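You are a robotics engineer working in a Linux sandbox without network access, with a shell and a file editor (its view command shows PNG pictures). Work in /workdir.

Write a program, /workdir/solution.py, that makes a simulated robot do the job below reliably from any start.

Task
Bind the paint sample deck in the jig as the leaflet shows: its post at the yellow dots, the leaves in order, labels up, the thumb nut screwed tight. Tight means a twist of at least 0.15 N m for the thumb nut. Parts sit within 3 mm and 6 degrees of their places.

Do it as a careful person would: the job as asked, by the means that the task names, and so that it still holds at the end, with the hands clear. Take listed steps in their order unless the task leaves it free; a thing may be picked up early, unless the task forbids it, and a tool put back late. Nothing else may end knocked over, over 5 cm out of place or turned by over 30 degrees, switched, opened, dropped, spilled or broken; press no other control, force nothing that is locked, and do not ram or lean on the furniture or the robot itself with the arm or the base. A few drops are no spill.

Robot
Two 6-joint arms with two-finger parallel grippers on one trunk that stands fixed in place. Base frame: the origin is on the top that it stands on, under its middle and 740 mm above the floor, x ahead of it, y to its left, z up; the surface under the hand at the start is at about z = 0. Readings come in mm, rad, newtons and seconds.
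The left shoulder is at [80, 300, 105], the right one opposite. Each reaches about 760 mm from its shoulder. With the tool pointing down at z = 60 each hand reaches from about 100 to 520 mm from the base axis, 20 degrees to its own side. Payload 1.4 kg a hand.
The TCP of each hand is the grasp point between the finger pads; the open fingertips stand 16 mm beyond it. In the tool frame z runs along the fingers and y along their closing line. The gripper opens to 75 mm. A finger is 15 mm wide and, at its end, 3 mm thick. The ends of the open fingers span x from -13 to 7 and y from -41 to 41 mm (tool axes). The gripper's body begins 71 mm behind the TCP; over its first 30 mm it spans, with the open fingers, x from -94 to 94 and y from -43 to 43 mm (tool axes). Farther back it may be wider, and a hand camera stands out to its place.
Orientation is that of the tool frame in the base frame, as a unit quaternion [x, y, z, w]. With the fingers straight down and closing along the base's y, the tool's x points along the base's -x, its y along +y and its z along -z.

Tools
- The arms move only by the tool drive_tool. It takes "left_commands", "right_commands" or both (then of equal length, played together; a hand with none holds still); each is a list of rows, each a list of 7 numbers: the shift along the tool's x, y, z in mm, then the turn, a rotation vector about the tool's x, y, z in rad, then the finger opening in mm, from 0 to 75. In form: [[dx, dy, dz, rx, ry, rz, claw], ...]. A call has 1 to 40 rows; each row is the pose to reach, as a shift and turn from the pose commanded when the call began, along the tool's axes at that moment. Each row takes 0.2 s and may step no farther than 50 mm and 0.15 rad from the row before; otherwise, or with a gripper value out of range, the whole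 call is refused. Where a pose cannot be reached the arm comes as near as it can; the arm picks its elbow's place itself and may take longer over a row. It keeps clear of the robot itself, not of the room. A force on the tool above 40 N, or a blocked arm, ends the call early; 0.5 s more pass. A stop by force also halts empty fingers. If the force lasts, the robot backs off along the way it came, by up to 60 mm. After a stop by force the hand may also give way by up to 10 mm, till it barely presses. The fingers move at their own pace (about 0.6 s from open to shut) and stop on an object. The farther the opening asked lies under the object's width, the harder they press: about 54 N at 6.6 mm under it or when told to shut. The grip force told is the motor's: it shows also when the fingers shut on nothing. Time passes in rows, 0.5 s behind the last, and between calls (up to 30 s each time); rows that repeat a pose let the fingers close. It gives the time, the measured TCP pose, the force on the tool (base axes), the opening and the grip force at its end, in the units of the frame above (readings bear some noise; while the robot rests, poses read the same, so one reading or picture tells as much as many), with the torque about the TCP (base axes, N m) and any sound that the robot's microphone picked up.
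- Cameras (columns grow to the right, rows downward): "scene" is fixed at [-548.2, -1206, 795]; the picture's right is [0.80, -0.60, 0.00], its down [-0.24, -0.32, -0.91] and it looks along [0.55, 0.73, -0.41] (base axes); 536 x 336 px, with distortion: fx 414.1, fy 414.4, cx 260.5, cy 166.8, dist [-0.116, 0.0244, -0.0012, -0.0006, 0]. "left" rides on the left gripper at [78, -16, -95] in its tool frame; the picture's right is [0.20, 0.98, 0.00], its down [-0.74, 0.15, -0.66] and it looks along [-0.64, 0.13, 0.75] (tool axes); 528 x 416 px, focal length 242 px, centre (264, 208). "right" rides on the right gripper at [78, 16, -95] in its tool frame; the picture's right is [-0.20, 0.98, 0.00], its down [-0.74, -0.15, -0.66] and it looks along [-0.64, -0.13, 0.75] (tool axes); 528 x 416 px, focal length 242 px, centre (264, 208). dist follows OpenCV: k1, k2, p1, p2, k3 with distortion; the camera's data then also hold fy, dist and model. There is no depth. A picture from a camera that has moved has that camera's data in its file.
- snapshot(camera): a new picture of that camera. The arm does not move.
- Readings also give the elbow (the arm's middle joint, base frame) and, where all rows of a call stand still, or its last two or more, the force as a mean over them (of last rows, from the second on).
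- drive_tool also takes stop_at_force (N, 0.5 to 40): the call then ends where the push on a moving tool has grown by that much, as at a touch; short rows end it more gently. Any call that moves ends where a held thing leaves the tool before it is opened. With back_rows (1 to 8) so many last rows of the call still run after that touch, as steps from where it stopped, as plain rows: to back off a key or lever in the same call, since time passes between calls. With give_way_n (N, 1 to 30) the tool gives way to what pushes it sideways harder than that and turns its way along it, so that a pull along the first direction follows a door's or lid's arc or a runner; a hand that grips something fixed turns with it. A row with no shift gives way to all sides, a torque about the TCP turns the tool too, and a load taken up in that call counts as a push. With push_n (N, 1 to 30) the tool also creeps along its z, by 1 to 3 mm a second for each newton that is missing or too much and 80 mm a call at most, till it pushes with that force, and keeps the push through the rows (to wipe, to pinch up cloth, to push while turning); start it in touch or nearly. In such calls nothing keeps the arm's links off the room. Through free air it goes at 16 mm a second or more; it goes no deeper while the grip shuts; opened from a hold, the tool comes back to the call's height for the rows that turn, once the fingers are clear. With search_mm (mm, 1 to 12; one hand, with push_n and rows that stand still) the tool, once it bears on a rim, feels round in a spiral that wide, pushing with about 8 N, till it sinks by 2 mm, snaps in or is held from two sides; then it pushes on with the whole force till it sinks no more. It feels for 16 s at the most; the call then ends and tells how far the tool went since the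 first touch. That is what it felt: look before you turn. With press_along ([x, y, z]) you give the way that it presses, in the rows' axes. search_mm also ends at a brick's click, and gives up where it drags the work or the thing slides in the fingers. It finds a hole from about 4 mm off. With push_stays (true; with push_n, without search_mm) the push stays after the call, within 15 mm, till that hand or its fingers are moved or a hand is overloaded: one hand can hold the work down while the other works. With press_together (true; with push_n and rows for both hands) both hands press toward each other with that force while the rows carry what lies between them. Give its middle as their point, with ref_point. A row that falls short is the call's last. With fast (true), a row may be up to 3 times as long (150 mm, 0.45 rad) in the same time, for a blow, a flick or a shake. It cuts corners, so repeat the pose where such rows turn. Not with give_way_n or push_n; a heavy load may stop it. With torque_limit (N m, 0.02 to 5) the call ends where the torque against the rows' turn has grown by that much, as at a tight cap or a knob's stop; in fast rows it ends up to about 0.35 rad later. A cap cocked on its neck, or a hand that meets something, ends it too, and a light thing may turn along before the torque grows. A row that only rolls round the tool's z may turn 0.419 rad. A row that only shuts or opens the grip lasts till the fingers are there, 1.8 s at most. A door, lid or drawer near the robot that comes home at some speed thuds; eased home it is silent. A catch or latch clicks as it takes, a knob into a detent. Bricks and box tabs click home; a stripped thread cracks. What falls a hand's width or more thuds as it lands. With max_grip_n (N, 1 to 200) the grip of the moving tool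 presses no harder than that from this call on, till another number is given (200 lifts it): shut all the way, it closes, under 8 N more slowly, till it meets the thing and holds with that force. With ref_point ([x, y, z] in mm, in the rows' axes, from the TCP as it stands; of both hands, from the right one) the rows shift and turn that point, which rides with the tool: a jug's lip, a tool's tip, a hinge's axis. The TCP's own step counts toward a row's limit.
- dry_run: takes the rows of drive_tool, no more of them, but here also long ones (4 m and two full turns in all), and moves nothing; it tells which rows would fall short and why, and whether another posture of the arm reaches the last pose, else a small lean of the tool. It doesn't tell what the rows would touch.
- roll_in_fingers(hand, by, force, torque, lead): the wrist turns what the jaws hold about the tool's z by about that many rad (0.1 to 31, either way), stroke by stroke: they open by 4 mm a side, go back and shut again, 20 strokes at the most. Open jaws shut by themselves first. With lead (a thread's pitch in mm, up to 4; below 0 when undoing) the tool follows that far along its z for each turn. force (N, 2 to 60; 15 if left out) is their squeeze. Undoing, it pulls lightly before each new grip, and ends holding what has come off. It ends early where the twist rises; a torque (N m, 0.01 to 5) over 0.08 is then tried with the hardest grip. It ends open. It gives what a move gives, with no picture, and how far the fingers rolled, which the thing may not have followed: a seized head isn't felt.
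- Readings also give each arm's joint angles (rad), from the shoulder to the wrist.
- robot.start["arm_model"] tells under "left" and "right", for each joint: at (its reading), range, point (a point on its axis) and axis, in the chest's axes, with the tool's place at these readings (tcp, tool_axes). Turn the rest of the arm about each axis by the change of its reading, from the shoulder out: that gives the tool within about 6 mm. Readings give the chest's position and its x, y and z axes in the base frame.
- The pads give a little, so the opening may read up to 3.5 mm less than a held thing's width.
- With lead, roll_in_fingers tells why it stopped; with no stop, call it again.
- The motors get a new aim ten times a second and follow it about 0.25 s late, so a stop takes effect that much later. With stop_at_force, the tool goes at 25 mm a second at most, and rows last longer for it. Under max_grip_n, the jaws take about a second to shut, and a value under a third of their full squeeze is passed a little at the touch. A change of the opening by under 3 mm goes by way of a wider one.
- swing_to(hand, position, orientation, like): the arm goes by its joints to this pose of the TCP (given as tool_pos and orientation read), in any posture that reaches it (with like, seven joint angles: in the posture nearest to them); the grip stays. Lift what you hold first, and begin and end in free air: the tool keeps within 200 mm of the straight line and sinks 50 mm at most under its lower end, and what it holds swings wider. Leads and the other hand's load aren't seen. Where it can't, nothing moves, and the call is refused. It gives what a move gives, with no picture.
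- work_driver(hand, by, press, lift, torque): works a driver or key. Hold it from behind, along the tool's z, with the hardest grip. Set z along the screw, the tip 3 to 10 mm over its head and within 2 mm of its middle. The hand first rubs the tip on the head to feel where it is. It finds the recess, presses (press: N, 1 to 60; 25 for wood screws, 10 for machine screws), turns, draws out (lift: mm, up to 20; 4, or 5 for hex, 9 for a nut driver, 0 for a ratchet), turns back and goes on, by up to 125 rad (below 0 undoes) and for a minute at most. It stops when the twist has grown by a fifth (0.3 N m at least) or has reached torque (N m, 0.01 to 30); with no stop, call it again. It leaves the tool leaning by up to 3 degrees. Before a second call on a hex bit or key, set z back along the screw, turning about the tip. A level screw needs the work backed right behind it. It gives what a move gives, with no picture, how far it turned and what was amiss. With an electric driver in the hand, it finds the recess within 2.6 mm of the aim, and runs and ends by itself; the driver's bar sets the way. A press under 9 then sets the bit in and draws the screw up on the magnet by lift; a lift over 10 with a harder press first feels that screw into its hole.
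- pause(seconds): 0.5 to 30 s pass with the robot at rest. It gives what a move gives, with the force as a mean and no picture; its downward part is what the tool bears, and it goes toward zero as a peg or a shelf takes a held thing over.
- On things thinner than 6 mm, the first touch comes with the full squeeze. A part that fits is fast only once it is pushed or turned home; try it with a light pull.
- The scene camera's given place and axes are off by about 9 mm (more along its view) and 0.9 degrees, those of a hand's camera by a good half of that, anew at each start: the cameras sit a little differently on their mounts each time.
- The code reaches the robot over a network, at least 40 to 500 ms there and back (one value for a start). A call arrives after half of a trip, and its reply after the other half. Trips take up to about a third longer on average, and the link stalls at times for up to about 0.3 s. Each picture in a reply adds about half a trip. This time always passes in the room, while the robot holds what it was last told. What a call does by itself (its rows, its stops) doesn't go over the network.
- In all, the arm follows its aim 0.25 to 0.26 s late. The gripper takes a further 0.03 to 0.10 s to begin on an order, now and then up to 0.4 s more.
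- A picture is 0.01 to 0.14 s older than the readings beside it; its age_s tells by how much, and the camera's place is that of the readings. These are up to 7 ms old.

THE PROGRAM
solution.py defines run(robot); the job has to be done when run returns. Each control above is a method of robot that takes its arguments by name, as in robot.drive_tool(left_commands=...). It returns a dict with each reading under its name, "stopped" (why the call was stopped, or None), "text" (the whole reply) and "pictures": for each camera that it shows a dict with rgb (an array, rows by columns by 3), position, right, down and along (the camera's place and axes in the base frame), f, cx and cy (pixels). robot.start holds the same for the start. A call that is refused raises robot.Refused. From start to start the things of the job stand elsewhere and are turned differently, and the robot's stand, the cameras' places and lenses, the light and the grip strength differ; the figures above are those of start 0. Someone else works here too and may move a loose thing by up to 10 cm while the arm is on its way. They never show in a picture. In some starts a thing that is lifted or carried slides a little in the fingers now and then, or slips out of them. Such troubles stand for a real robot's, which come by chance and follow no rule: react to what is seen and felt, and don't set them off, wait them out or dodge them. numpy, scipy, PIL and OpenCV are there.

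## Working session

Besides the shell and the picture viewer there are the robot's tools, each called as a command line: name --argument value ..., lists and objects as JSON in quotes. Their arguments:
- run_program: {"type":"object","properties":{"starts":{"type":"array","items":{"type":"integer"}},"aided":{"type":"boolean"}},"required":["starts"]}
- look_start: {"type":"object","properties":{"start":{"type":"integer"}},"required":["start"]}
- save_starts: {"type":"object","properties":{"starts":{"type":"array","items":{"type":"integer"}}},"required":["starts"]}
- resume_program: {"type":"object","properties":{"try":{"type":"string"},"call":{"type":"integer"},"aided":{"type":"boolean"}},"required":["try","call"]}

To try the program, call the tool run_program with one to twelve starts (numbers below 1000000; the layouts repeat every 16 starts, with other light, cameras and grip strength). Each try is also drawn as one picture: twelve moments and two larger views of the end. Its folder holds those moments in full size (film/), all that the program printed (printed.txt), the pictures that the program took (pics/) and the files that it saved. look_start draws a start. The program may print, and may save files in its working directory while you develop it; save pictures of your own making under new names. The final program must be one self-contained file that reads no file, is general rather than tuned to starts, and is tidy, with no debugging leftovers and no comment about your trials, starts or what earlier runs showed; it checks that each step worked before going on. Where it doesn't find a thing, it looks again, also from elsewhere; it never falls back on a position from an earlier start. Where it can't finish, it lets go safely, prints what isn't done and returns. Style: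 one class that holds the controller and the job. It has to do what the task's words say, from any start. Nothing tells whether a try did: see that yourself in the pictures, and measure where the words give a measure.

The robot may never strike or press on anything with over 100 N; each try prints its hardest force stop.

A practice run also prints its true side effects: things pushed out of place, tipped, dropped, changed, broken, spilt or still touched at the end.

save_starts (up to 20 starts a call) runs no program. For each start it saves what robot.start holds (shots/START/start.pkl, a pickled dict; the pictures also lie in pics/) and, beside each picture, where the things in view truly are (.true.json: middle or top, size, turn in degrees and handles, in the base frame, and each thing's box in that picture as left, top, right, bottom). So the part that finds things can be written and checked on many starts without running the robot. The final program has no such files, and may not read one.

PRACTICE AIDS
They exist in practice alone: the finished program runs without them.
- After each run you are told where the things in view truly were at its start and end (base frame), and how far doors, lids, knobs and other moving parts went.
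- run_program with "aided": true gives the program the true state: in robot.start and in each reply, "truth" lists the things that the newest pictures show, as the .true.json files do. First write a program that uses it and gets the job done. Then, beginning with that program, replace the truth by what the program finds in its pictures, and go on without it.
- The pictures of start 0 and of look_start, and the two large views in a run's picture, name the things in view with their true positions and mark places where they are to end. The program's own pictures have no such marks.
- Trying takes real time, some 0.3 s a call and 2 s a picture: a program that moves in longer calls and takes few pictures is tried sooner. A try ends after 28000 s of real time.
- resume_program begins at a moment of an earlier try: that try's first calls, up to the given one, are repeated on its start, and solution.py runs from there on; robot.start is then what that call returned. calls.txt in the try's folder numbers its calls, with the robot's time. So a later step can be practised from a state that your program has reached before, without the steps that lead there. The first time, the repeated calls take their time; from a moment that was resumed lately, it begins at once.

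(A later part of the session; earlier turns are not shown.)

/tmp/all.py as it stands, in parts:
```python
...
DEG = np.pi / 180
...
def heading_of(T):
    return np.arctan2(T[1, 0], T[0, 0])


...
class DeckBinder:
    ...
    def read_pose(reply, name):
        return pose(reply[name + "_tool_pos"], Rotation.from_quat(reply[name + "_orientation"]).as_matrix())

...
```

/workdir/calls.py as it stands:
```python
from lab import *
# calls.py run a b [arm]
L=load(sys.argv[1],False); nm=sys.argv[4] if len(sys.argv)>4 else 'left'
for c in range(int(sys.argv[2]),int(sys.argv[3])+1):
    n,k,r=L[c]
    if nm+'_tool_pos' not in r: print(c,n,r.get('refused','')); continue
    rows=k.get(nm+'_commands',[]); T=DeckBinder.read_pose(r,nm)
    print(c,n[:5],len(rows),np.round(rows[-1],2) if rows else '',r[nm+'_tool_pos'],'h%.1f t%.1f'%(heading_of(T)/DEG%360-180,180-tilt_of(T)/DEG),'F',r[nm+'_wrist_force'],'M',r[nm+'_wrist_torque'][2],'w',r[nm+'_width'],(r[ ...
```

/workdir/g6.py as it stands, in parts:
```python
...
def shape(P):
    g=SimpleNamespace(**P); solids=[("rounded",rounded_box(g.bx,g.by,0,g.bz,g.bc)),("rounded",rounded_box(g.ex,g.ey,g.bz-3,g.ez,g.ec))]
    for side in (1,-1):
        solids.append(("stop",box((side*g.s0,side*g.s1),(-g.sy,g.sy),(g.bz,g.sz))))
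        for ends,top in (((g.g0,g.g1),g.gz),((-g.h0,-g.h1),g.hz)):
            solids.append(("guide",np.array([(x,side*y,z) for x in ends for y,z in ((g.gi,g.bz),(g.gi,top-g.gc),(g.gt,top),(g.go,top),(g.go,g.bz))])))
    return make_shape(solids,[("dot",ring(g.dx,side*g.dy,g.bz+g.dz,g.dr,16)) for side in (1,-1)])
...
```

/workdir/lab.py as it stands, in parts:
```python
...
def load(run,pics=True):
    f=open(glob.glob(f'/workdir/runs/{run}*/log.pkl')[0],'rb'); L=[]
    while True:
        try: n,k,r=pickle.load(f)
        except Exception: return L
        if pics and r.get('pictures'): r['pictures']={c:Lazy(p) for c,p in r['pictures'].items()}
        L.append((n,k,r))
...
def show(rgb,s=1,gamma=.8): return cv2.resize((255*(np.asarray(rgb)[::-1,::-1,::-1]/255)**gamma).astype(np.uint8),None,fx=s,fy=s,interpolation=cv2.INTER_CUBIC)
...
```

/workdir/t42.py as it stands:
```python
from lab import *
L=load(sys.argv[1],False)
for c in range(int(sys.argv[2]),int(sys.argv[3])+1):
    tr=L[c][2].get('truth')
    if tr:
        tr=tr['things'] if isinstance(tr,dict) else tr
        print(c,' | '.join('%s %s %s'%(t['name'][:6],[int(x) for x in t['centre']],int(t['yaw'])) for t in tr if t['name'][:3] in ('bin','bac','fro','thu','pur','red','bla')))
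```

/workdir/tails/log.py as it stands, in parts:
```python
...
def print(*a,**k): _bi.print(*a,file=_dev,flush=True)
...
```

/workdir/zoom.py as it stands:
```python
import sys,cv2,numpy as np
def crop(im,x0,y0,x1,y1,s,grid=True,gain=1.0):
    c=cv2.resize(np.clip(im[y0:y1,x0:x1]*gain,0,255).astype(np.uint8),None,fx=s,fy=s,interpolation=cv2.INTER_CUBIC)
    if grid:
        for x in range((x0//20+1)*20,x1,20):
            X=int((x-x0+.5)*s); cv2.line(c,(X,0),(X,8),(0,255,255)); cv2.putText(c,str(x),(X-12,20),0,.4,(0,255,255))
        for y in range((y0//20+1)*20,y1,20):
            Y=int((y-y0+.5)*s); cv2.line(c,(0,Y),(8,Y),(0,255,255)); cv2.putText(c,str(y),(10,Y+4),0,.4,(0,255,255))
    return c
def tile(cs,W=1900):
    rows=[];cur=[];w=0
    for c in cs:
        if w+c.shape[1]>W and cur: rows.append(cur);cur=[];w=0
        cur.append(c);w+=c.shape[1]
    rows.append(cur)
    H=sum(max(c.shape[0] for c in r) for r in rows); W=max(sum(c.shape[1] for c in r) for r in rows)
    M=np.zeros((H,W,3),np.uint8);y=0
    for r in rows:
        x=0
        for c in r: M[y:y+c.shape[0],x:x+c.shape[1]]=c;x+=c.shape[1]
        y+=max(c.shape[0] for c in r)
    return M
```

View /workdir/v/a.png

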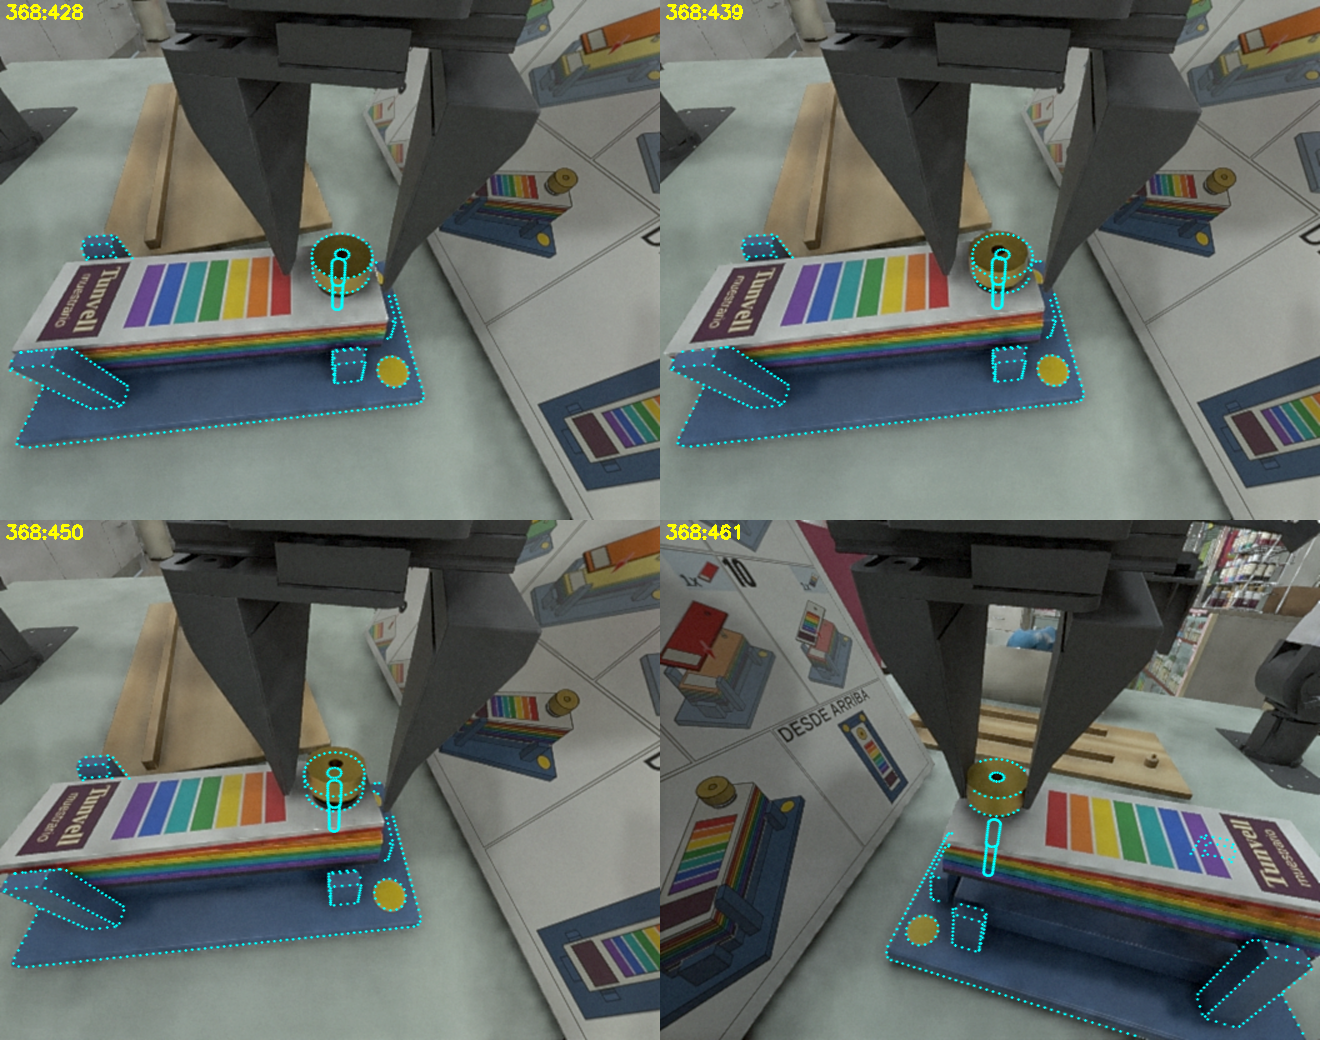

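```bash
cd /workdir; awk '/thumb nut call/{f=1} f' runs/032_start378/dev.txt | tail -32 | cut -c1-170; timeout 100 python3 t42.py 032_start378 405 437;  timeout 100 python3 calls.py 032_start378 412 437 left | cut -c1-220
```

```text
    326 up 41/95/75 268/76/95 - [-3.5 -4.9  3.1] [-1.4  1. ] [383.0, 46.0, 75.0] -63.0
    330 aim 41/90/78 269/78/97 14/85/100 [ 0.6 -0.2  4.8] [-1.1  0.3] [387.0, 50.0, 76.0] -64.0
        miss [ 0.1 -0.2]
    332 sunk 41/95/79 268/75/97 - [ 0.2 -1.3 -1.5] [-1.3  1. ] [387.0, 50.0, 69.0] -64.0
    336 done 68/92/89 129/84/88 - [-0.6  0.2  7.5] [ 0.3 -0.8] [387.0, 50.0, 69.0] -172.0
  tighten left 110.0 -110.0 0
    339 above 68/98/90 285/82/94 - [ 0.7 -0.3  6. ] [ 0.2 -1.2] [387.0, 50.0, 69.0] -172.0
    341 stroke 68/92/92 267/85/92 - [ 0.6 -0.5  5.9] [-0.2 -1.1] [387.0, 50.0, 69.0] -172.0
      width 23.6 twist 0.0 idle []
    349 stroke 68/98/88 269/86/92 - [ 0.8 -0.8  5.7] [-0.3 -0.8] [387.0, 49.0, 68.0] -33.0
      width 24.1 twist 0.0 idle [0.06]
    357 stroke 68/98/92 268/85/92 - [ 0.3 -0.8  5. ] [-0.5 -0.6] [387.0, 49.0, 68.0] 103.0
      width 24.1 twist 0.0 idle [0.06]
    367 stroke 69/98/92 269/84/92 - [ 0.6 -1.1  4.7] [-0.6 -0.4] [387.0, 49.0, 67.0] -122.0
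      width 24.3 twist 0.0 idle [0.03]
    375 stroke 68/97/89 267/83/92 - [ 0.4 -0.8  4. ] [-0.9 -0.3] [387.0, 49.0, 66.0] 16.0
      width 24.5 twist 0.0 idle [0.06]
    383 stroke 69/94/92 267/82/92 - [ 0.3 -0.6  3.3] [-0.8 -0.2] [387.0, 50.0, 66.0] 155.0
      width 24.5 twist 0.04 idle [0.06]
    392 stroke 69/94/94 268/84/92 - [ 1.1 -0.7  2.6] [-0.8 -0.2] [387.0, 49.0, 65.0] -64.0
      width 24.7 twist 0.02 idle [0.04]
    402 stroke 69/95/96 266/86/92 - [ 0.7 -0.7  2. ] [-0.7 -0.3] [387.0, 49.0, 65.0] 77.0
      width 24.7 twist 0.03 idle [0.02]
    411 stroke 69/92/95 261/86/93 - [ 1.  -0.9  1.5] [-0.7 -0.3] [387.0, 49.0, 64.0] -142.0
      width 24.3 twist 0.06 idle [0.04]
    421 stroke 69/91/99 260/83/92 - [ 1.2 -0.9  1. ] [-0.7 -0.4] [388.0, 49.0, 63.0] -1.0
      width 23.2 twist -0.0 idle [0.05]
    430 stroke 68/82/95 260/81/83 - [0.5 1.9 2.3] [-0.9 -0.4] [387.0, 52.0, 64.0] 173.0
      width 23.2 twist 0.27 idle [0.03]
    436 tight 68/82/99 284/82/83 - [0.6 2.6 2.3] [-1.2 -0.4] [387.0, 53.0, 65.0] 178.0
The deck is bound and the thumb nut is tight.
END call 437 t 632 cpu 40
405 bindin [330, 50, 31] -90 | back c [329, 50, 46] -90 | purple [330, 50, 32] -90 | red sa [329, 50, 49] -90 | front  [329, 50, 52] -90 | black  [386, 50, 55] 154 | thumb  [386, 50, 65] 67
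406 bindin [330, 50, 31] -90 | back c [330, 50, 45] -91 | purple [330, 50, 31] -90 | red sa [329, 50, 49] -90 | front  [329, 50, 52] -90 | black  [386, 50, 55] 154 | thumb  [387, 50, 64] -64
407 bindin [330, 50, 31] -90 | back c [330, 50, 46] -91 | purple [331, 50, 32] -91 | red sa [330, 49, 49] -90 | front  [330, 49, 52] -90 | black  [387, 49, 55] 154 | thumb  [387, 49, 64] -142
408 bindin [330, 50, 31] -90 | back c [330, 50, 46] -91 | purple [330, 50, 31] -91 | red sa [330, 50, 49] -90 | front  [330, 50, 52] -90 | black  [387, 49, 55] 154 | thumb  [387, 49, 64] -142
409 bindin [330, 50, 31] -90 | back c [330, 50, 46] -91 | purple [330, 50, 31] -91 | red sa [330, 50, 49] -90 | front  [330, 50, 52] -90 | black  [387, 49, 55] 154 | thumb  [387, 49, 64] -142
410 bindin [330, 50, 31] -90 | back c [330, 50, 46] -91 | purple [330, 50, 31] -91 | red sa [330, 50, 49] -90 | front  [330, 50, 52] -90 | black  [387, 49, 55] 154 | thumb  [387, 49, 64] -142
411 bindin [330, 50, 31] -90 | back c [330, 50, 46] -91 | purple [330, 50, 31] -91 | red sa [330, 50, 49] -90 | front  [330, 50, 52] -90 | black  [387, 49, 55] 154 | thumb  [387, 49, 64] -142
412 bindin [330, 50, 31] -90 | back c [330, 50, 46] -91 | purple [330, 50, 31] -91 | red sa [330, 50, 49] -90 | front  [330, 50, 52] -90 | black  [387, 49, 55] 154 | thumb  [387, 49, 64] -142
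413 bindin [330, 50, 31] -90 | back c [330, 50, 46] -91 | purple [330, 50, 31] -91 | red sa [330, 50, 49] -90 | front  [330, 50, 52] -90 | black  [387, 49, 55] 154 | thumb  [387, 49, 64] -142
414 bindin [330, 50, 31] -90 | back c [329, 50, 46] -90 | purple [329, 50, 31] -90 | red sa [329, 50, 49] -90 | front  [329, 50, 52] -90 | black  [386, 50, 55] 154 | thumb  [386, 50, 64] -142
415 bindin [330, 50, 31] -90 | back c [329, 50, 46] -90 | purple [329, 50, 31] -90 | red sa [329, 50, 49] -90 | front  [329, 50, 52] -90 | black  [386, 50, 55] 154 | thumb  [386, 50, 64] -151
416 bindin [330, 50, 31] -90 | back c [330, 50, 46] -90 | purple [330, 50, 32] -90 | red sa [330, 50, 50] -90 | front  [330, 50, 53] -90 | black  [387, 50, 55] 154 | thumb  [388, 50, 64] 77
417 bindin [330, 50, 31] -90 | back c [331, 50, 45] -91 | purple [330, 50, 31] -91 | red sa [330, 49, 49] -90 | front  [330, 49, 52] -90 | black  [387, 49, 55] 154 | thumb  [388, 49, 63] -1
418 bindin [330, 50, 31] -90 | back c [331, 50, 45] -91 | purple [330, 50, 31] -91 | red sa [330, 49, 49] -90 | front  [330, 49, 52] -90 | black  [387, 49, 55] 154 | thumb  [388, 49, 63] -1
419 bindin [330, 50, 31] -90 | back c [331, 50, 45] -91 | purple [330, 50, 31] -91 | red sa [330, 49, 49] -90 | front  [330, 49, 52] -90 | black  [387, 49, 55] 154 | thumb  [388, 49, 63] -1
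420 bindin [330, 50, 31] -90 | back c [331, 50, 45] -91 | purple [330, 50, 31] -91 | red sa [330, 49, 49] -90 | front  [330, 49, 52] -90 | black  [387, 49, 55] 154 | thumb  [388, 49, 63] -1
421 bindin [330, 50, 31] -90 | back c [331, 50, 45] -91 | purple [330, 50, 31] -91 | red sa [330, 49, 49] -90 | front  [330, 49, 52] -90 | black  [387, 49, 55] 154 | thumb  [388, 49, 63] -1
422 bindin [330, 50, 31] -90 | back c [331, 50, 45] -91 | purple [330, 50, 31] -91 | red sa [330, 49, 49] -90 | front  [330, 49, 52] -90 | black  [387, 49, 55] 154 | thumb  [388, 49, 63] -1
423 bindin [330, 50, 31] -90 | back c [330, 51, 45] -90 | purple [330, 50, 31] -90 | red sa [329, 50, 49] -90 | front  [329, 50, 52] -90 | black  [386, 50, 55] 155 | thumb  [387, 51, 63] 5
424 bindin [330, 50, 31] -90 | back c [330, 51, 45] -90 | purple [330, 51, 31] -90 | red sa [329, 50, 49] -90 | front  [329, 50, 52] -90 | black  [386, 50, 55] 154 | thumb  [387, 51, 63] -4
425 bindin [330, 50, 31] -90 | back c [331, 50, 46] -91 | purple [330, 50, 31] -91 | red sa [330, 50, 49] -90 | front  [330, 50, 52] -90 | black  [387, 49, 55] 154 | thumb  [388, 49, 63] -135
426 bindin [330, 50, 31] -90 | back c [331, 50, 47] -91 | purple [330, 50, 33] -91 | red sa [330, 50, 51] -89 | front  [330, 50, 54] -89 | black  [387, 49, 56] 153 | thumb  [388, 50, 64] 150
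427 bindin [330, 50, 31] -90 | back c [331, 51, 46] -90 | purple [330, 51, 32] -90 | red sa [330, 51, 50] -88 | front  [330, 51, 53] -88 | black  [387, 50, 56] 154 | thumb  [388, 52, 64] 152
428 bindin [330, 50, 31] -90 | back c [330, 51, 46] -90 | purple [330, 51, 32] -90 | red sa [330, 51, 50] -88 | front  [330, 51, 53] -88 | black  [387, 49, 56] 154 | thumb  [387, 52, 64] 166
429 bindin [330, 50, 31] -90 | back c [330, 52, 47] -90 | purple [330, 50, 33] -90 | red sa [329, 51, 50] -88 | front  [329, 52, 53] -88 | black  [387, 49, 56] 154 | thumb  [387, 53, 64] 172
430 bindin [330, 50, 31] -90 | back c [330, 52, 47] -90 | purple [330, 51, 33] -90 | red sa [329, 51, 50] -88 | front  [329, 52, 53] -88 | black  [387, 49, 56] 154 | thumb  [387, 52, 64] 173
431 bindin [330, 50, 31] -90 | back c [330, 52, 47] -90 | purple [330, 50, 33] -90 | red sa [329, 51, 51] -88 | front  [329, 52, 53] -88 | black  [387, 49, 56] 154 | thumb  [387, 53, 64] 177
432 bindin [330, 50, 31] -90 | back c [330, 52, 48] -90 | purple [329, 50, 34] -90 | red sa [329, 52, 52] -88 | front  [329, 52, 55] -88 | black  [386, 50, 57] 154 | thumb  [387, 53, 65] -179
433 bindin [330, 50, 31] -90 | back c [330, 51, 48] -91 | purple [329, 50, 34] -90 | red sa [329, 51, 52] -88 | front  [329, 51, 55] -88 | black  [387, 50, 57] 156 | thumb  [387, 51, 64] 178
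434 bindin [330, 50, 31] -90 | back c [330, 52, 48] -90 | purple [329, 50, 34] -90 | red sa [329, 51, 52] -88 | front  [329, 51, 55] -88 | black  [387, 51, 57] 157 | thumb  [387, 53, 64] 178
435 bindin [330, 50, 31] -90 | back c [330, 52, 48] -90 | purple [329, 50, 34] -90 | red sa [329, 51, 52] -88 | front  [329, 52, 55] -88 | black  [387, 51, 57] 157 | thumb  [387, 53, 65] 178
436 bindin [330, 50, 31] -90 | back c [330, 52, 48] -90 | purple [329, 50, 34] -90 | red sa [329, 51, 52] -88 | front  [329, 52, 55] -88 | black  [387, 51, 57] 157 | thumb  [387, 53, 65] 178
437 bindin [330, 50, 31] -90 | back c [330, 52, 48] -90 | purple [329, 50, 34] -90 | red sa [329, 52, 52] -87 | front  [329, 52, 55] -87 | black  [386, 52, 58] 157 | thumb  [387, 54, 65] 179
412 drive 2 [-1.83 -0.7   2.07 -0.01 -0.   -0.01 41.  ] [383.9, 41.2, 78.0] h71.6 t2.4 F [-2.1, 1.2, 0.4] M -0.03 w 40.7 
413 drive 2 [-0.03 -0.83  0.45  0.    0.    0.   41.  ] [384.7, 41.2, 77.9] h71.8 t2.4 F [2.6, -1.7, 0.8] M -0.04 w 40.7 
414 drive 3 [0. 0. 0. 0. 0. 0. 0.] [385.1, 41.3, 77.7] h71.8 t2.5 F [-1.2, -0.7, -0.3] M -0.01 w 24.3 
415 drive 2 [-0.05  1.66  8.1  -0.02 -0.    0.18  0.  ] [384.7, 41.8, 76.6] h62.4 t2.3 F [-3.9, 1.5, 0.3] M 0.12 w 24.3 
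416 drive 17 [ 1.64 -0.41 -2.14  0.01 -0.01  2.31  0.  ] [385.0, 41.8, 76.4] h-69.5 t1.8 F [5.3, -3.9, 5.1] M 0.09 w 24.3 
417 drive 10 [-0.54  0.31 -2.58 -0.   -0.    1.36  0.  ] [387.2, 40.2, 78.7] h-147.6 t2.7 F [2.3, -2.7, 2.7] M 0.11 w 24.3 
418 drive 3 [ 0.  0.  0.  0.  0.  0. 41.] [386.9, 40.4, 78.3] h-148.0 t2.5 F [2.8, -1.8, 1.5] M 0.04 w 41.2 
419 drive 17 [ 0.18 -0.86 -3.14 -0.02 -0.01 -2.34 41.  ] [383.8, 40.5, 76.5] h-15.2 t2.4 F [3.0, -2.6, 1.3] M -0.07 w 41.2 
420 drive 11 [ 0.41 -0.87 -2.07  0.   -0.   -1.5  41.  ] [383.5, 40.9, 78.4] h71.1 t2.3 F [6.1, -3.4, 1.2] M -0.05 w 41.2 
421 snapshot 
422 drive 2 [-2.53 -0.89  1.25 -0.01 -0.   -0.01 41.  ] [384.2, 42.4, 77.1] h71.4 t2.2 F [2.8, -2.9, -0.4] M 0.0 w 41.2 
423 drive 3 [0. 0. 0. 0. 0. 0. 0.] [385.5, 42.8, 77.2] h71.6 t2.3 F [-1.9, 0.1, 0.4] M -0.03 w 23.2 
424 drive 2 [ 0.32  0.91  8.82 -0.02 -0.    0.18  0.  ] [385.2, 43.1, 76.1] h62.1 t2.3 F [-3.0, 0.6, 0.5] M 0.06 w 23.2 
425 drive 17 [ 1.55 -0.38 -2.01  0.01 -0.01  2.31  0.  ] [385.2, 41.4, 76.1] h-69.0 t2.2 F [4.0, -3.3, 0.3] M 0.09 w 23.2 
426 drive 10 [-0.5   0.33 -2.55 -0.   -0.    1.36  0.  ] [387.2, 40.7, 78.2] h-145.9 t2.8 F [3.5, -2.7, 2.6] M 0.3 w 23.4 
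427 drive 3 [ 0.  0.  0.  0.  0.  0. 41.] [386.5, 40.9, 76.7] h-147.7 t2.4 F [2.2, -1.6, 0.8] M 0.06 w 41.4 
428 drive 18 [ 0.08 -0.61 -3.11 -0.02 -0.01 -2.34 41.  ] [382.0, 40.9, 72.2] h-15.2 t2.0 F [6.2, -5.2, 1.7] M -0.06 w 41.4 
429 drive 11 [ 0.34 -0.8  -2.07  0.   -0.   -1.5  41.  ] [383.8, 40.4, 77.1] h71.4 t2.3 F [6.9, -4.2, 1.8] M -0.03 w 41.4 
430 snapshot 
431 drive 2 [-2.1  -1.02 -0.79 -0.    0.   -0.   41.  ] [384.1, 41.8, 77.7] h71.5 t2.4 F [2.4, -2.6, 0.3] M 0.01 w 41.4 
432 drive 3 [0. 0. 0. 0. 0. 0. 0.] [384.9, 42.2, 78.3] h71.6 t2.4 F [0.1, -1.7, -0.5] M -0.04 w 23.6 
433 drive 2 [ 0.07  0.94  9.37 -0.03 -0.    0.18  0.  ] [384.1, 40.9, 76.6] h64.0 t2.0 F [-7.3, 4.1, -0.1] M 0.33 w 23.2 
434 drive 3 [ 0.  0.  0.  0.  0.  0. 41.] [383.5, 41.7, 75.2] h62.3 t1.7 F [-4.4, 1.8, 0.2] M 0.08 w 41.0 
435 drive 6 [  1.05  -0.1  -46.93  -0.     0.01  -0.01  41.  ] [380.5, 43.8, 115.8] h62.4 t1.0 F [-2.4, 2.3, -3.1] M 0.03 w 41.0 
436 snapshot 
437 drive 13 [-166.27  242.81  -14.69   -0.02   -0.02    1.1    41.  ] [250.0, 300.0, 130.1] h-0.4 t2.1 F [3.5, -0.9, 1.1] M 0.06 w 41.0 
```

```bash
cd /workdir; cat > t43.py <<'E'
from lab import *
# last calls of tightening
for run in sys.argv[2:]:
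    L=load(run,False); print('==',run)
    for c in range(len(L)-int(sys.argv[1]),len(L)):
        n,k,r=L[c]; tr=r.get('truth')
        if not tr: continue
        tr=tr['things'] if isinstance(tr,dict) else tr; d={t['name'][:3]:t for t in tr}
        nm='right' if 'right_commands' in k else 'left'; rows=k.get(nm+'_commands',[])
        if n!='drive_tool': continue
        T=DeckBinder.read_pose(r,nm)
        print(c,len(rows),'w%d'%r[nm+'_width'],'h%d'%(heading_of(T)/DEG%360-180),'M',r[nm+'_wrist_torque'][2],'S' if r['stopped'] else '',' | '.join('%s %s %s'%(x,' '.join(str(int(v)) for v in d[x]['centre']),int(d[x]['yaw'])) for x in ('bac','pur','fro','thu') if x in d), [int(v) for v in d['fro']['size']] if 'fro' in d else '')
E
timeout 200 python3 t43.py 24 032_start371 032_start375 032_start376 032_start377 032_start378
```

```text
== 032_start371
505 10 w23 h-147 M 0.12  bac 331 50 46 -90 | pur 330 50 32 -90 | fro 330 50 53 -90 | thu 388 50 64 98 [46, 150, 3]
506 3 w41 h-147 M 0.05  bac 331 50 46 -90 | pur 330 50 31 -90 | fro 330 50 52 -90 | thu 388 50 63 98 [46, 150, 3]
507 18 w41 h-15 M -0.06  bac 331 50 46 -90 | pur 330 50 31 -90 | fro 330 50 52 -90 | thu 388 50 63 98 [46, 150, 3]
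508 11 w41 h71 M -0.06  bac 331 50 46 -90 | pur 330 50 31 -90 | fro 330 50 52 -90 | thu 388 50 63 98 [46, 150, 3]
510 2 w41 h71 M -0.01  bac 331 50 46 -90 | pur 330 50 31 -90 | fro 330 50 52 -90 | thu 388 50 63 98 [46, 150, 3]
511 3 w23 h71 M -0.02  bac 330 50 46 -90 | pur 329 50 32 -90 | fro 329 50 52 -90 | thu 387 50 63 96 [46, 150, 3]
512 2 w23 h61 M 0.09  bac 330 50 46 -91 | pur 329 50 32 -90 | fro 329 50 53 -90 | thu 387 49 64 86 [46, 150, 3]
513 17 w23 h-67 M 0.38  bac 330 50 46 -91 | pur 330 50 32 -91 | fro 330 50 53 -90 | thu 387 49 63 -43 [46, 150, 3]
514 10 w23 h-101 M -0.1 S bac 330 50 46 -90 | pur 330 50 32 -90 | fro 329 50 52 -89 | thu 387 50 63 -77 [46, 150, 3]
517 3 w41 h-101 M 0.0  bac 330 50 45 -90 | pur 330 50 31 -90 | fro 329 50 52 -89 | thu 387 50 63 -77 [46, 150, 3]
518 17 w41 h31 M -0.06  bac 330 50 45 -90 | pur 330 50 31 -90 | fro 329 50 52 -89 | thu 387 50 63 -77 [46, 150, 3]
519 5 w41 h71 M -0.06  bac 330 50 45 -90 | pur 330 50 31 -90 | fro 329 50 52 -89 | thu 387 50 63 -77 [46, 150, 3]
521 2 w41 h71 M -0.01  bac 330 50 45 -90 | pur 330 50 31 -90 | fro 329 50 52 -89 | thu 387 50 63 -77 [46, 150, 3]
522 2 w41 h71 M -0.04  bac 330 50 45 -90 | pur 330 50 31 -90 | fro 329 50 52 -89 | thu 387 50 63 -77 [46, 150, 3]
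523 3 w24 h71 M -0.04  bac 330 50 45 -90 | pur 330 50 31 -90 | fro 329 50 52 -89 | thu 387 50 63 -77 [46, 150, 3]
524 2 w24 h65 M 0.68  bac 330 50 46 -91 | pur 330 50 32 -91 | fro 329 50 53 -90 | thu 387 49 63 -81 [46, 150, 3]
525 3 w41 h61 M 0.04  bac 330 50 45 -91 | pur 330 50 31 -90 | fro 329 50 52 -90 | thu 387 49 63 -81 [46, 150, 3]
526 6 w41 h61 M 0.02  bac 330 50 45 -91 | pur 330 50 31 -90 | fro 329 50 52 -90 | thu 387 49 63 -81 [46, 150, 3]
528 13 w41 h0 M 0.04  bac 330 50 45 -91 | pur 330 50 31 -90 | fro 329 50 52 -90 | thu 387 49 63 -81 [46, 150, 3]
== 032_start375
496 2 w24 h58 M 0.08  bac 279 50 46 -90 | pur 280 50 32 -90 | fro 279 50 53 -90 | thu 337 50 64 16 [46, 150, 3]
497 17 w24 h-72 M 0.08  bac 281 50 46 -91 | pur 281 50 32 -90 | fro 280 49 53 -90 | thu 338 49 64 -115 [46, 150, 3]
498 10 w24 h-150 M 0.11  bac 281 50 46 -91 | pur 281 50 32 -90 | fro 280 49 53 -90 | thu 338 49 63 167 [46, 150, 3]
499 3 w40 h-150 M 0.03  bac 281 50 45 -91 | pur 281 50 31 -90 | fro 280 50 52 -90 | thu 338 49 63 167 [46, 150, 3]
500 18 w40 h-18 M -0.06  bac 281 50 45 -91 | pur 281 50 31 -90 | fro 280 50 52 -90 | thu 338 49 63 167 [46, 150, 3]
501 11 w40 h67 M -0.04  bac 281 50 45 -91 | pur 281 50 31 -90 | fro 280 50 52 -90 | thu 338 49 63 167 [46, 150, 3]
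503 2 w40 h67 M 0.0  bac 281 50 45 -91 | pur 281 50 31 -90 | fro 280 50 52 -90 | thu 338 49 63 167 [46, 150, 3]
504 3 w24 h67 M -0.03  bac 280 50 45 -90 | pur 280 50 31 -90 | fro 280 50 52 -90 | thu 337 50 63 167 [46, 150, 3]
505 2 w24 h58 M 0.08  bac 280 50 46 -91 | pur 280 50 32 -90 | fro 280 50 52 -90 | thu 337 49 63 158 [46, 150, 3]
506 17 w23 h-14 M -0.08 S bac 280 50 46 -90 | pur 280 50 31 -90 | fro 280 50 52 -89 | thu 337 50 63 99 [46, 150, 3]
509 3 w41 h-14 M 0.02  bac 280 50 45 -90 | pur 280 50 31 -90 | fro 280 50 52 -89 | thu 337 50 63 99 [46, 150, 3]
510 11 w41 h67 M -0.07  bac 280 50 45 -90 | pur 280 50 31 -90 | fro 280 50 52 -89 | thu 337 50 63 99 [46, 150, 3]
512 2 w41 h67 M -0.03  bac 280 50 45 -90 | pur 280 50 31 -90 | fro 280 50 52 -89 | thu 337 50 63 99 [46, 150, 3]
513 2 w41 h67 M -0.02  bac 280 50 45 -90 | pur 280 50 31 -90 | fro 280 50 52 -89 | thu 337 50 63 99 [46, 150, 3]
514 3 w24 h67 M -0.08  bac 280 50 45 -90 | pur 280 50 31 -90 | fro 280 50 52 -89 | thu 337 50 63 99 [46, 150, 3]
515 2 w24 h61 M 0.49  bac 280 50 46 -91 | pur 280 50 32 -90 | fro 280 50 53 -90 | thu 337 49 63 92 [46, 150, 3]
516 3 w41 h58 M 0.08  bac 280 50 45 -91 | pur 280 50 31 -90 | fro 280 50 52 -90 | thu 337 49 63 92 [46, 150, 3]
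517 6 w41 h58 M 0.04  bac 280 50 45 -91 | pur 280 50 31 -90 | fro 280 50 52 -90 | thu 337 49 63 92 [46, 150, 3]
519 13 w41 h0 M 0.02  bac 280 50 45 -91 | pur 280 50 31 -90 | fro 280 50 52 -90 | thu 337 49 63 92 [46, 150, 3]
== 032_start376
471 2 w23 h61 M 0.09  bac 330 51 46 -90 | pur 329 51 31 -90 | fro 329 50 52 -90 | thu 387 50 64 176 [46, 150, 3]
472 17 w23 h-70 M 0.05  bac 331 50 46 -90 | pur 330 50 32 -90 | fro 330 50 53 -90 | thu 388 50 64 44 [46, 150, 3]
473 10 w23 h-148 M 0.06  bac 331 50 46 -90 | pur 330 50 32 -90 | fro 330 50 52 -90 | thu 388 49 64 -34 [46, 150, 3]
474 3 w41 h-148 M 0.05  bac 331 50 46 -91 | pur 330 50 31 -90 | fro 330 50 52 -90 | thu 388 49 63 -34 [46, 150, 3]
475 18 w41 h-16 M -0.04  bac 331 50 46 -91 | pur 330 50 31 -90 | fro 330 50 52 -90 | thu 388 49 63 -34 [46, 150, 3]
476 11 w41 h69 M -0.05  bac 331 50 46 -91 | pur 330 50 31 -90 | fro 330 50 52 -90 | thu 388 49 63 -34 [46, 150, 3]
478 2 w41 h70 M 0.0  bac 331 50 46 -91 | pur 330 50 31 -90 | fro 330 50 52 -90 | thu 388 49 63 -34 [46, 150, 3]
479 3 w23 h70 M -0.07  bac 330 50 46 -90 | pur 329 50 32 -90 | fro 329 50 52 -90 | thu 387 50 63 -40 [46, 150, 3]
480 2 w23 h60 M 0.07  bac 329 50 46 -90 | pur 328 51 32 -90 | fro 328 50 52 -90 | thu 386 50 63 -49 [46, 150, 3]
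481 17 w23 h-65 M -0.01 S bac 329 50 46 -90 | pur 329 50 32 -90 | fro 329 50 53 -90 | thu 387 50 63 -176 [46, 150, 3]
484 3 w41 h-65 M -0.02  bac 329 50 45 -90 | pur 329 50 31 -90 | fro 329 50 52 -90 | thu 386 50 63 -176 [46, 150, 3]
485 18 w41 h70 M -0.05  bac 329 50 45 -90 | pur 329 50 31 -90 | fro 329 50 52 -90 | thu 386 50 63 -176 [46, 150, 3]
487 2 w41 h70 M -0.07  bac 329 50 45 -90 | pur 329 50 31 -90 | fro 329 50 52 -90 | thu 386 50 63 -176 [46, 150, 3]
488 2 w41 h70 M -0.03  bac 329 50 45 -90 | pur 329 50 31 -90 | fro 329 50 52 -90 | thu 386 50 63 -176 [46, 150, 3]
489 3 w23 h70 M 0.01  bac 330 50 46 -90 | pur 329 50 31 -90 | fro 329 50 52 -90 | thu 387 50 63 -176 [46, 150, 3]
490 2 w23 h63 M 0.46  bac 329 50 46 -91 | pur 329 50 32 -91 | fro 329 50 52 -90 | thu 386 49 63 178 [46, 150, 3]
491 3 w41 h60 M 0.04  bac 329 50 45 -90 | pur 329 50 31 -90 | fro 329 50 52 -90 | thu 386 49 63 178 [46, 150, 3]
492 6 w41 h60 M -0.01  bac 329 50 45 -90 | pur 329 50 31 -90 | fro 329 50 52 -90 | thu 386 49 63 178 [46, 150, 3]
494 13 w41 h-1 M 0.04  bac 329 50 45 -90 | pur 329 50 31 -90 | fro 329 50 52 -90 | thu 386 49 63 178 [46, 150, 3]
== 032_start377
453 10 w23 h-146 M 0.07  bac 331 50 46 -90 | pur 330 50 32 -91 | fro 330 50 52 -90 | thu 388 49 63 -117 [46, 150, 3]
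454 3 w40 h-147 M 0.07  bac 331 50 45 -90 | pur 330 50 31 -91 | fro 330 50 52 -90 | thu 388 50 63 -117 [46, 150, 3]
455 17 w40 h-14 M -0.01  bac 331 50 45 -90 | pur 330 50 31 -91 | fro 330 50 52 -90 | thu 388 50 63 -117 [46, 150, 3]
456 11 w40 h72 M -0.01  bac 331 50 45 -90 | pur 330 50 31 -91 | fro 330 50 52 -90 | thu 388 50 63 -117 [46, 150, 3]
458 2 w40 h72 M -0.04  bac 331 50 45 -90 | pur 330 50 31 -91 | fro 330 50 52 -90 | thu 388 50 63 -117 [46, 150, 3]
459 2 w40 h72 M -0.04  bac 331 50 45 -90 | pur 330 50 31 -91 | fro 330 50 52 -90 | thu 388 50 63 -117 [46, 150, 3]
460 2 w40 h72 M -0.08  bac 331 50 45 -90 | pur 330 50 31 -91 | fro 330 50 52 -90 | thu 388 50 63 -117 [46, 150, 3]
461 3 w24 h72 M 0.01  bac 330 50 45 -90 | pur 330 50 31 -90 | fro 329 51 52 -90 | thu 387 50 63 -117 [46, 150, 3]
462 2 w24 h63 M 0.08  bac 329 50 46 -91 | pur 329 50 32 -91 | fro 329 50 52 -90 | thu 387 50 63 -127 [46, 150, 3]
463 17 w24 h-3 M -0.2 S bac 330 50 47 -90 | pur 330 50 33 -90 | fro 329 50 54 -90 | thu 387 50 63 166 [46, 150, 3]
466 3 w41 h-3 M 0.02  bac 330 50 45 -90 | pur 330 50 31 -90 | fro 329 50 52 -90 | thu 387 50 63 166 [46, 150, 3]
467 10 w41 h71 M -0.09  bac 330 50 45 -90 | pur 330 50 31 -90 | fro 329 50 52 -90 | thu 387 50 63 166 [46, 150, 3]
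469 2 w41 h72 M -0.03  bac 330 50 45 -90 | pur 330 50 31 -90 | fro 329 50 52 -90 | thu 387 50 63 166 [46, 150, 3]
470 2 w41 h72 M -0.01  bac 330 50 45 -90 | pur 330 50 31 -90 | fro 329 50 52 -90 | thu 387 50 63 166 [46, 150, 3]
471 3 w24 h72 M 0.04  bac 330 50 45 -90 | pur 329 50 31 -90 | fro 329 50 52 -90 | thu 387 50 63 166 [46, 150, 3]
472 2 w24 h65 M 0.56  bac 330 50 46 -91 | pur 329 50 32 -91 | fro 329 50 53 -90 | thu 387 49 63 160 [46, 150, 3]
473 3 w40 h62 M 0.07  bac 330 50 45 -90 | pur 330 50 31 -91 | fro 329 50 52 -90 | thu 387 50 63 160 [46, 150, 3]
474 6 w40 h62 M 0.0  bac 330 50 45 -90 | pur 330 50 31 -91 | fro 329 50 52 -90 | thu 387 50 63 160 [46, 150, 3]
476 13 w40 h0 M 0.05  bac 330 50 45 -90 | pur 330 50 31 -91 | fro 329 50 52 -90 | thu 387 50 63 160 [46, 150, 3]
== 032_start378
414 3 w24 h71 M -0.01  bac 329 50 46 -90 | pur 329 50 31 -90 | fro 329 50 52 -90 | thu 386 50 64 -142 [46, 150, 3]
415 2 w24 h62 M 0.12  bac 329 50 46 -90 | pur 329 50 31 -90 | fro 329 50 52 -90 | thu 386 50 64 -151 [46, 150, 3]
416 17 w24 h-69 M 0.09  bac 330 50 46 -90 | pur 330 50 32 -90 | fro 330 50 53 -90 | thu 388 50 64 77 [46, 150, 3]
417 10 w24 h-147 M 0.11  bac 331 50 45 -91 | pur 330 50 31 -91 | fro 330 49 52 -90 | thu 388 49 63 -1 [46, 150, 3]
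418 3 w41 h-148 M 0.04  bac 331 50 45 -91 | pur 330 50 31 -91 | fro 330 49 52 -90 | thu 388 49 63 -1 [46, 150, 3]
419 17 w41 h-15 M -0.07  bac 331 50 45 -91 | pur 330 50 31 -91 | fro 330 49 52 -90 | thu 388 49 63 -1 [46, 150, 3]
420 11 w41 h71 M -0.05  bac 331 50 45 -91 | pur 330 50 31 -91 | fro 330 49 52 -90 | thu 388 49 63 -1 [46, 150, 3]
422 2 w41 h71 M 0.0  bac 331 50 45 -91 | pur 330 50 31 -91 | fro 330 49 52 -90 | thu 388 49 63 -1 [46, 150, 3]
423 3 w23 h71 M -0.03  bac 330 51 45 -90 | pur 330 50 31 -90 | fro 329 50 52 -90 | thu 387 51 63 5 [46, 150, 3]
424 2 w23 h62 M 0.06  bac 330 51 45 -90 | pur 330 51 31 -90 | fro 329 50 52 -90 | thu 387 51 63 -4 [46, 150, 3]
425 17 w23 h-68 M 0.09  bac 331 50 46 -91 | pur 330 50 31 -91 | fro 330 50 52 -90 | thu 388 49 63 -135 [46, 150, 3]
426 10 w23 h-145 M 0.3  bac 331 50 47 -91 | pur 330 50 33 -91 | fro 330 50 54 -89 | thu 388 50 64 150 [46, 150, 3]
427 3 w41 h-147 M 0.06  bac 331 51 46 -90 | pur 330 51 32 -90 | fro 330 51 53 -88 | thu 388 52 64 152 [46, 150, 3]
428 18 w41 h-15 M -0.06  bac 330 51 46 -90 | pur 330 51 32 -90 | fro 330 51 53 -88 | thu 387 52 64 166 [46, 150, 3]
429 11 w41 h71 M -0.03  bac 330 52 47 -90 | pur 330 50 33 -90 | fro 329 52 53 -88 | thu 387 53 64 172 [46, 150, 3]
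431 2 w41 h71 M 0.01  bac 330 52 47 -90 | pur 330 50 33 -90 | fro 329 52 53 -88 | thu 387 53 64 177 [46, 150, 3]
432 3 w23 h71 M -0.04  bac 330 52 48 -90 | pur 329 50 34 -90 | fro 329 52 55 -88 | thu 387 53 65 -179 [46, 150, 3]
433 2 w23 h64 M 0.33  bac 330 51 48 -91 | pur 329 50 34 -90 | fro 329 51 55 -88 | thu 387 51 64 178 [46, 150, 3]
434 3 w41 h62 M 0.08  bac 330 52 48 -90 | pur 329 50 34 -90 | fro 329 51 55 -88 | thu 387 53 64 178 [46, 150, 3]
435 6 w41 h62 M 0.03  bac 330 52 48 -90 | pur 329 50 34 -90 | fro 329 52 55 -88 | thu 387 53 65 178 [46, 150, 3]
437 13 w41 h0 M 0.06  bac 330 52 48 -90 | pur 329 50 34 -90 | fro 329 52 55 -87 | thu 387 54 65 179 [46, 150, 3]
```

```bash
cd /workdir; ls runs/032_start378 runs/032_start378/film; cat > t44.py <<'E'
from lab import *
# t44.py x0 y0 x1 y1 s run:call ...: raw crops
x0,y0,x1,y1,s=map(float,sys.argv[1:6]); ims=[]; Ls={}
for a in sys.argv[6:]:
    if ':' in a: run,a=a.split(':')
    if run not in Ls: Ls={run:load(run)}
    n,k,r=Ls[run][int(a)]; im=show(r['pictures'][k['camera']]['rgb'],s)[int(y0*s):int(y1*s),int(x0*s):int(x1*s)].copy()
    cv2.putText(im,f'{run[-3:]}:{a}',(5,18),0,.6,(0,255,255),2); ims.append(im)
n=2 if ims[0].shape[1]>500 else 3
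while len(ims)%n: ims.append(0*ims[0])
cv2.imwrite('v/a.png',np.vstack([np.hstack(ims[i:i+n]) for i in range(0,len(ims),n)]))
E
timeout 100 python3 t44.py 0 160 370 370 2.2 032_start378:421 430 436 032_start368:428 439 450
```

```text
runs/032_start378:
calls.txt
dev.txt
film
film.png
log.pkl
pics
printed.txt
solution.py

runs/032_start378/film:
00_0s.png
01_23s.png
02_60s.png
03_84s.png
04_109s.png
05_156s.png
06_198s.png
07_278s.png
08_346s.png
09_428s.png
10_589s.png
11_632s.png
```

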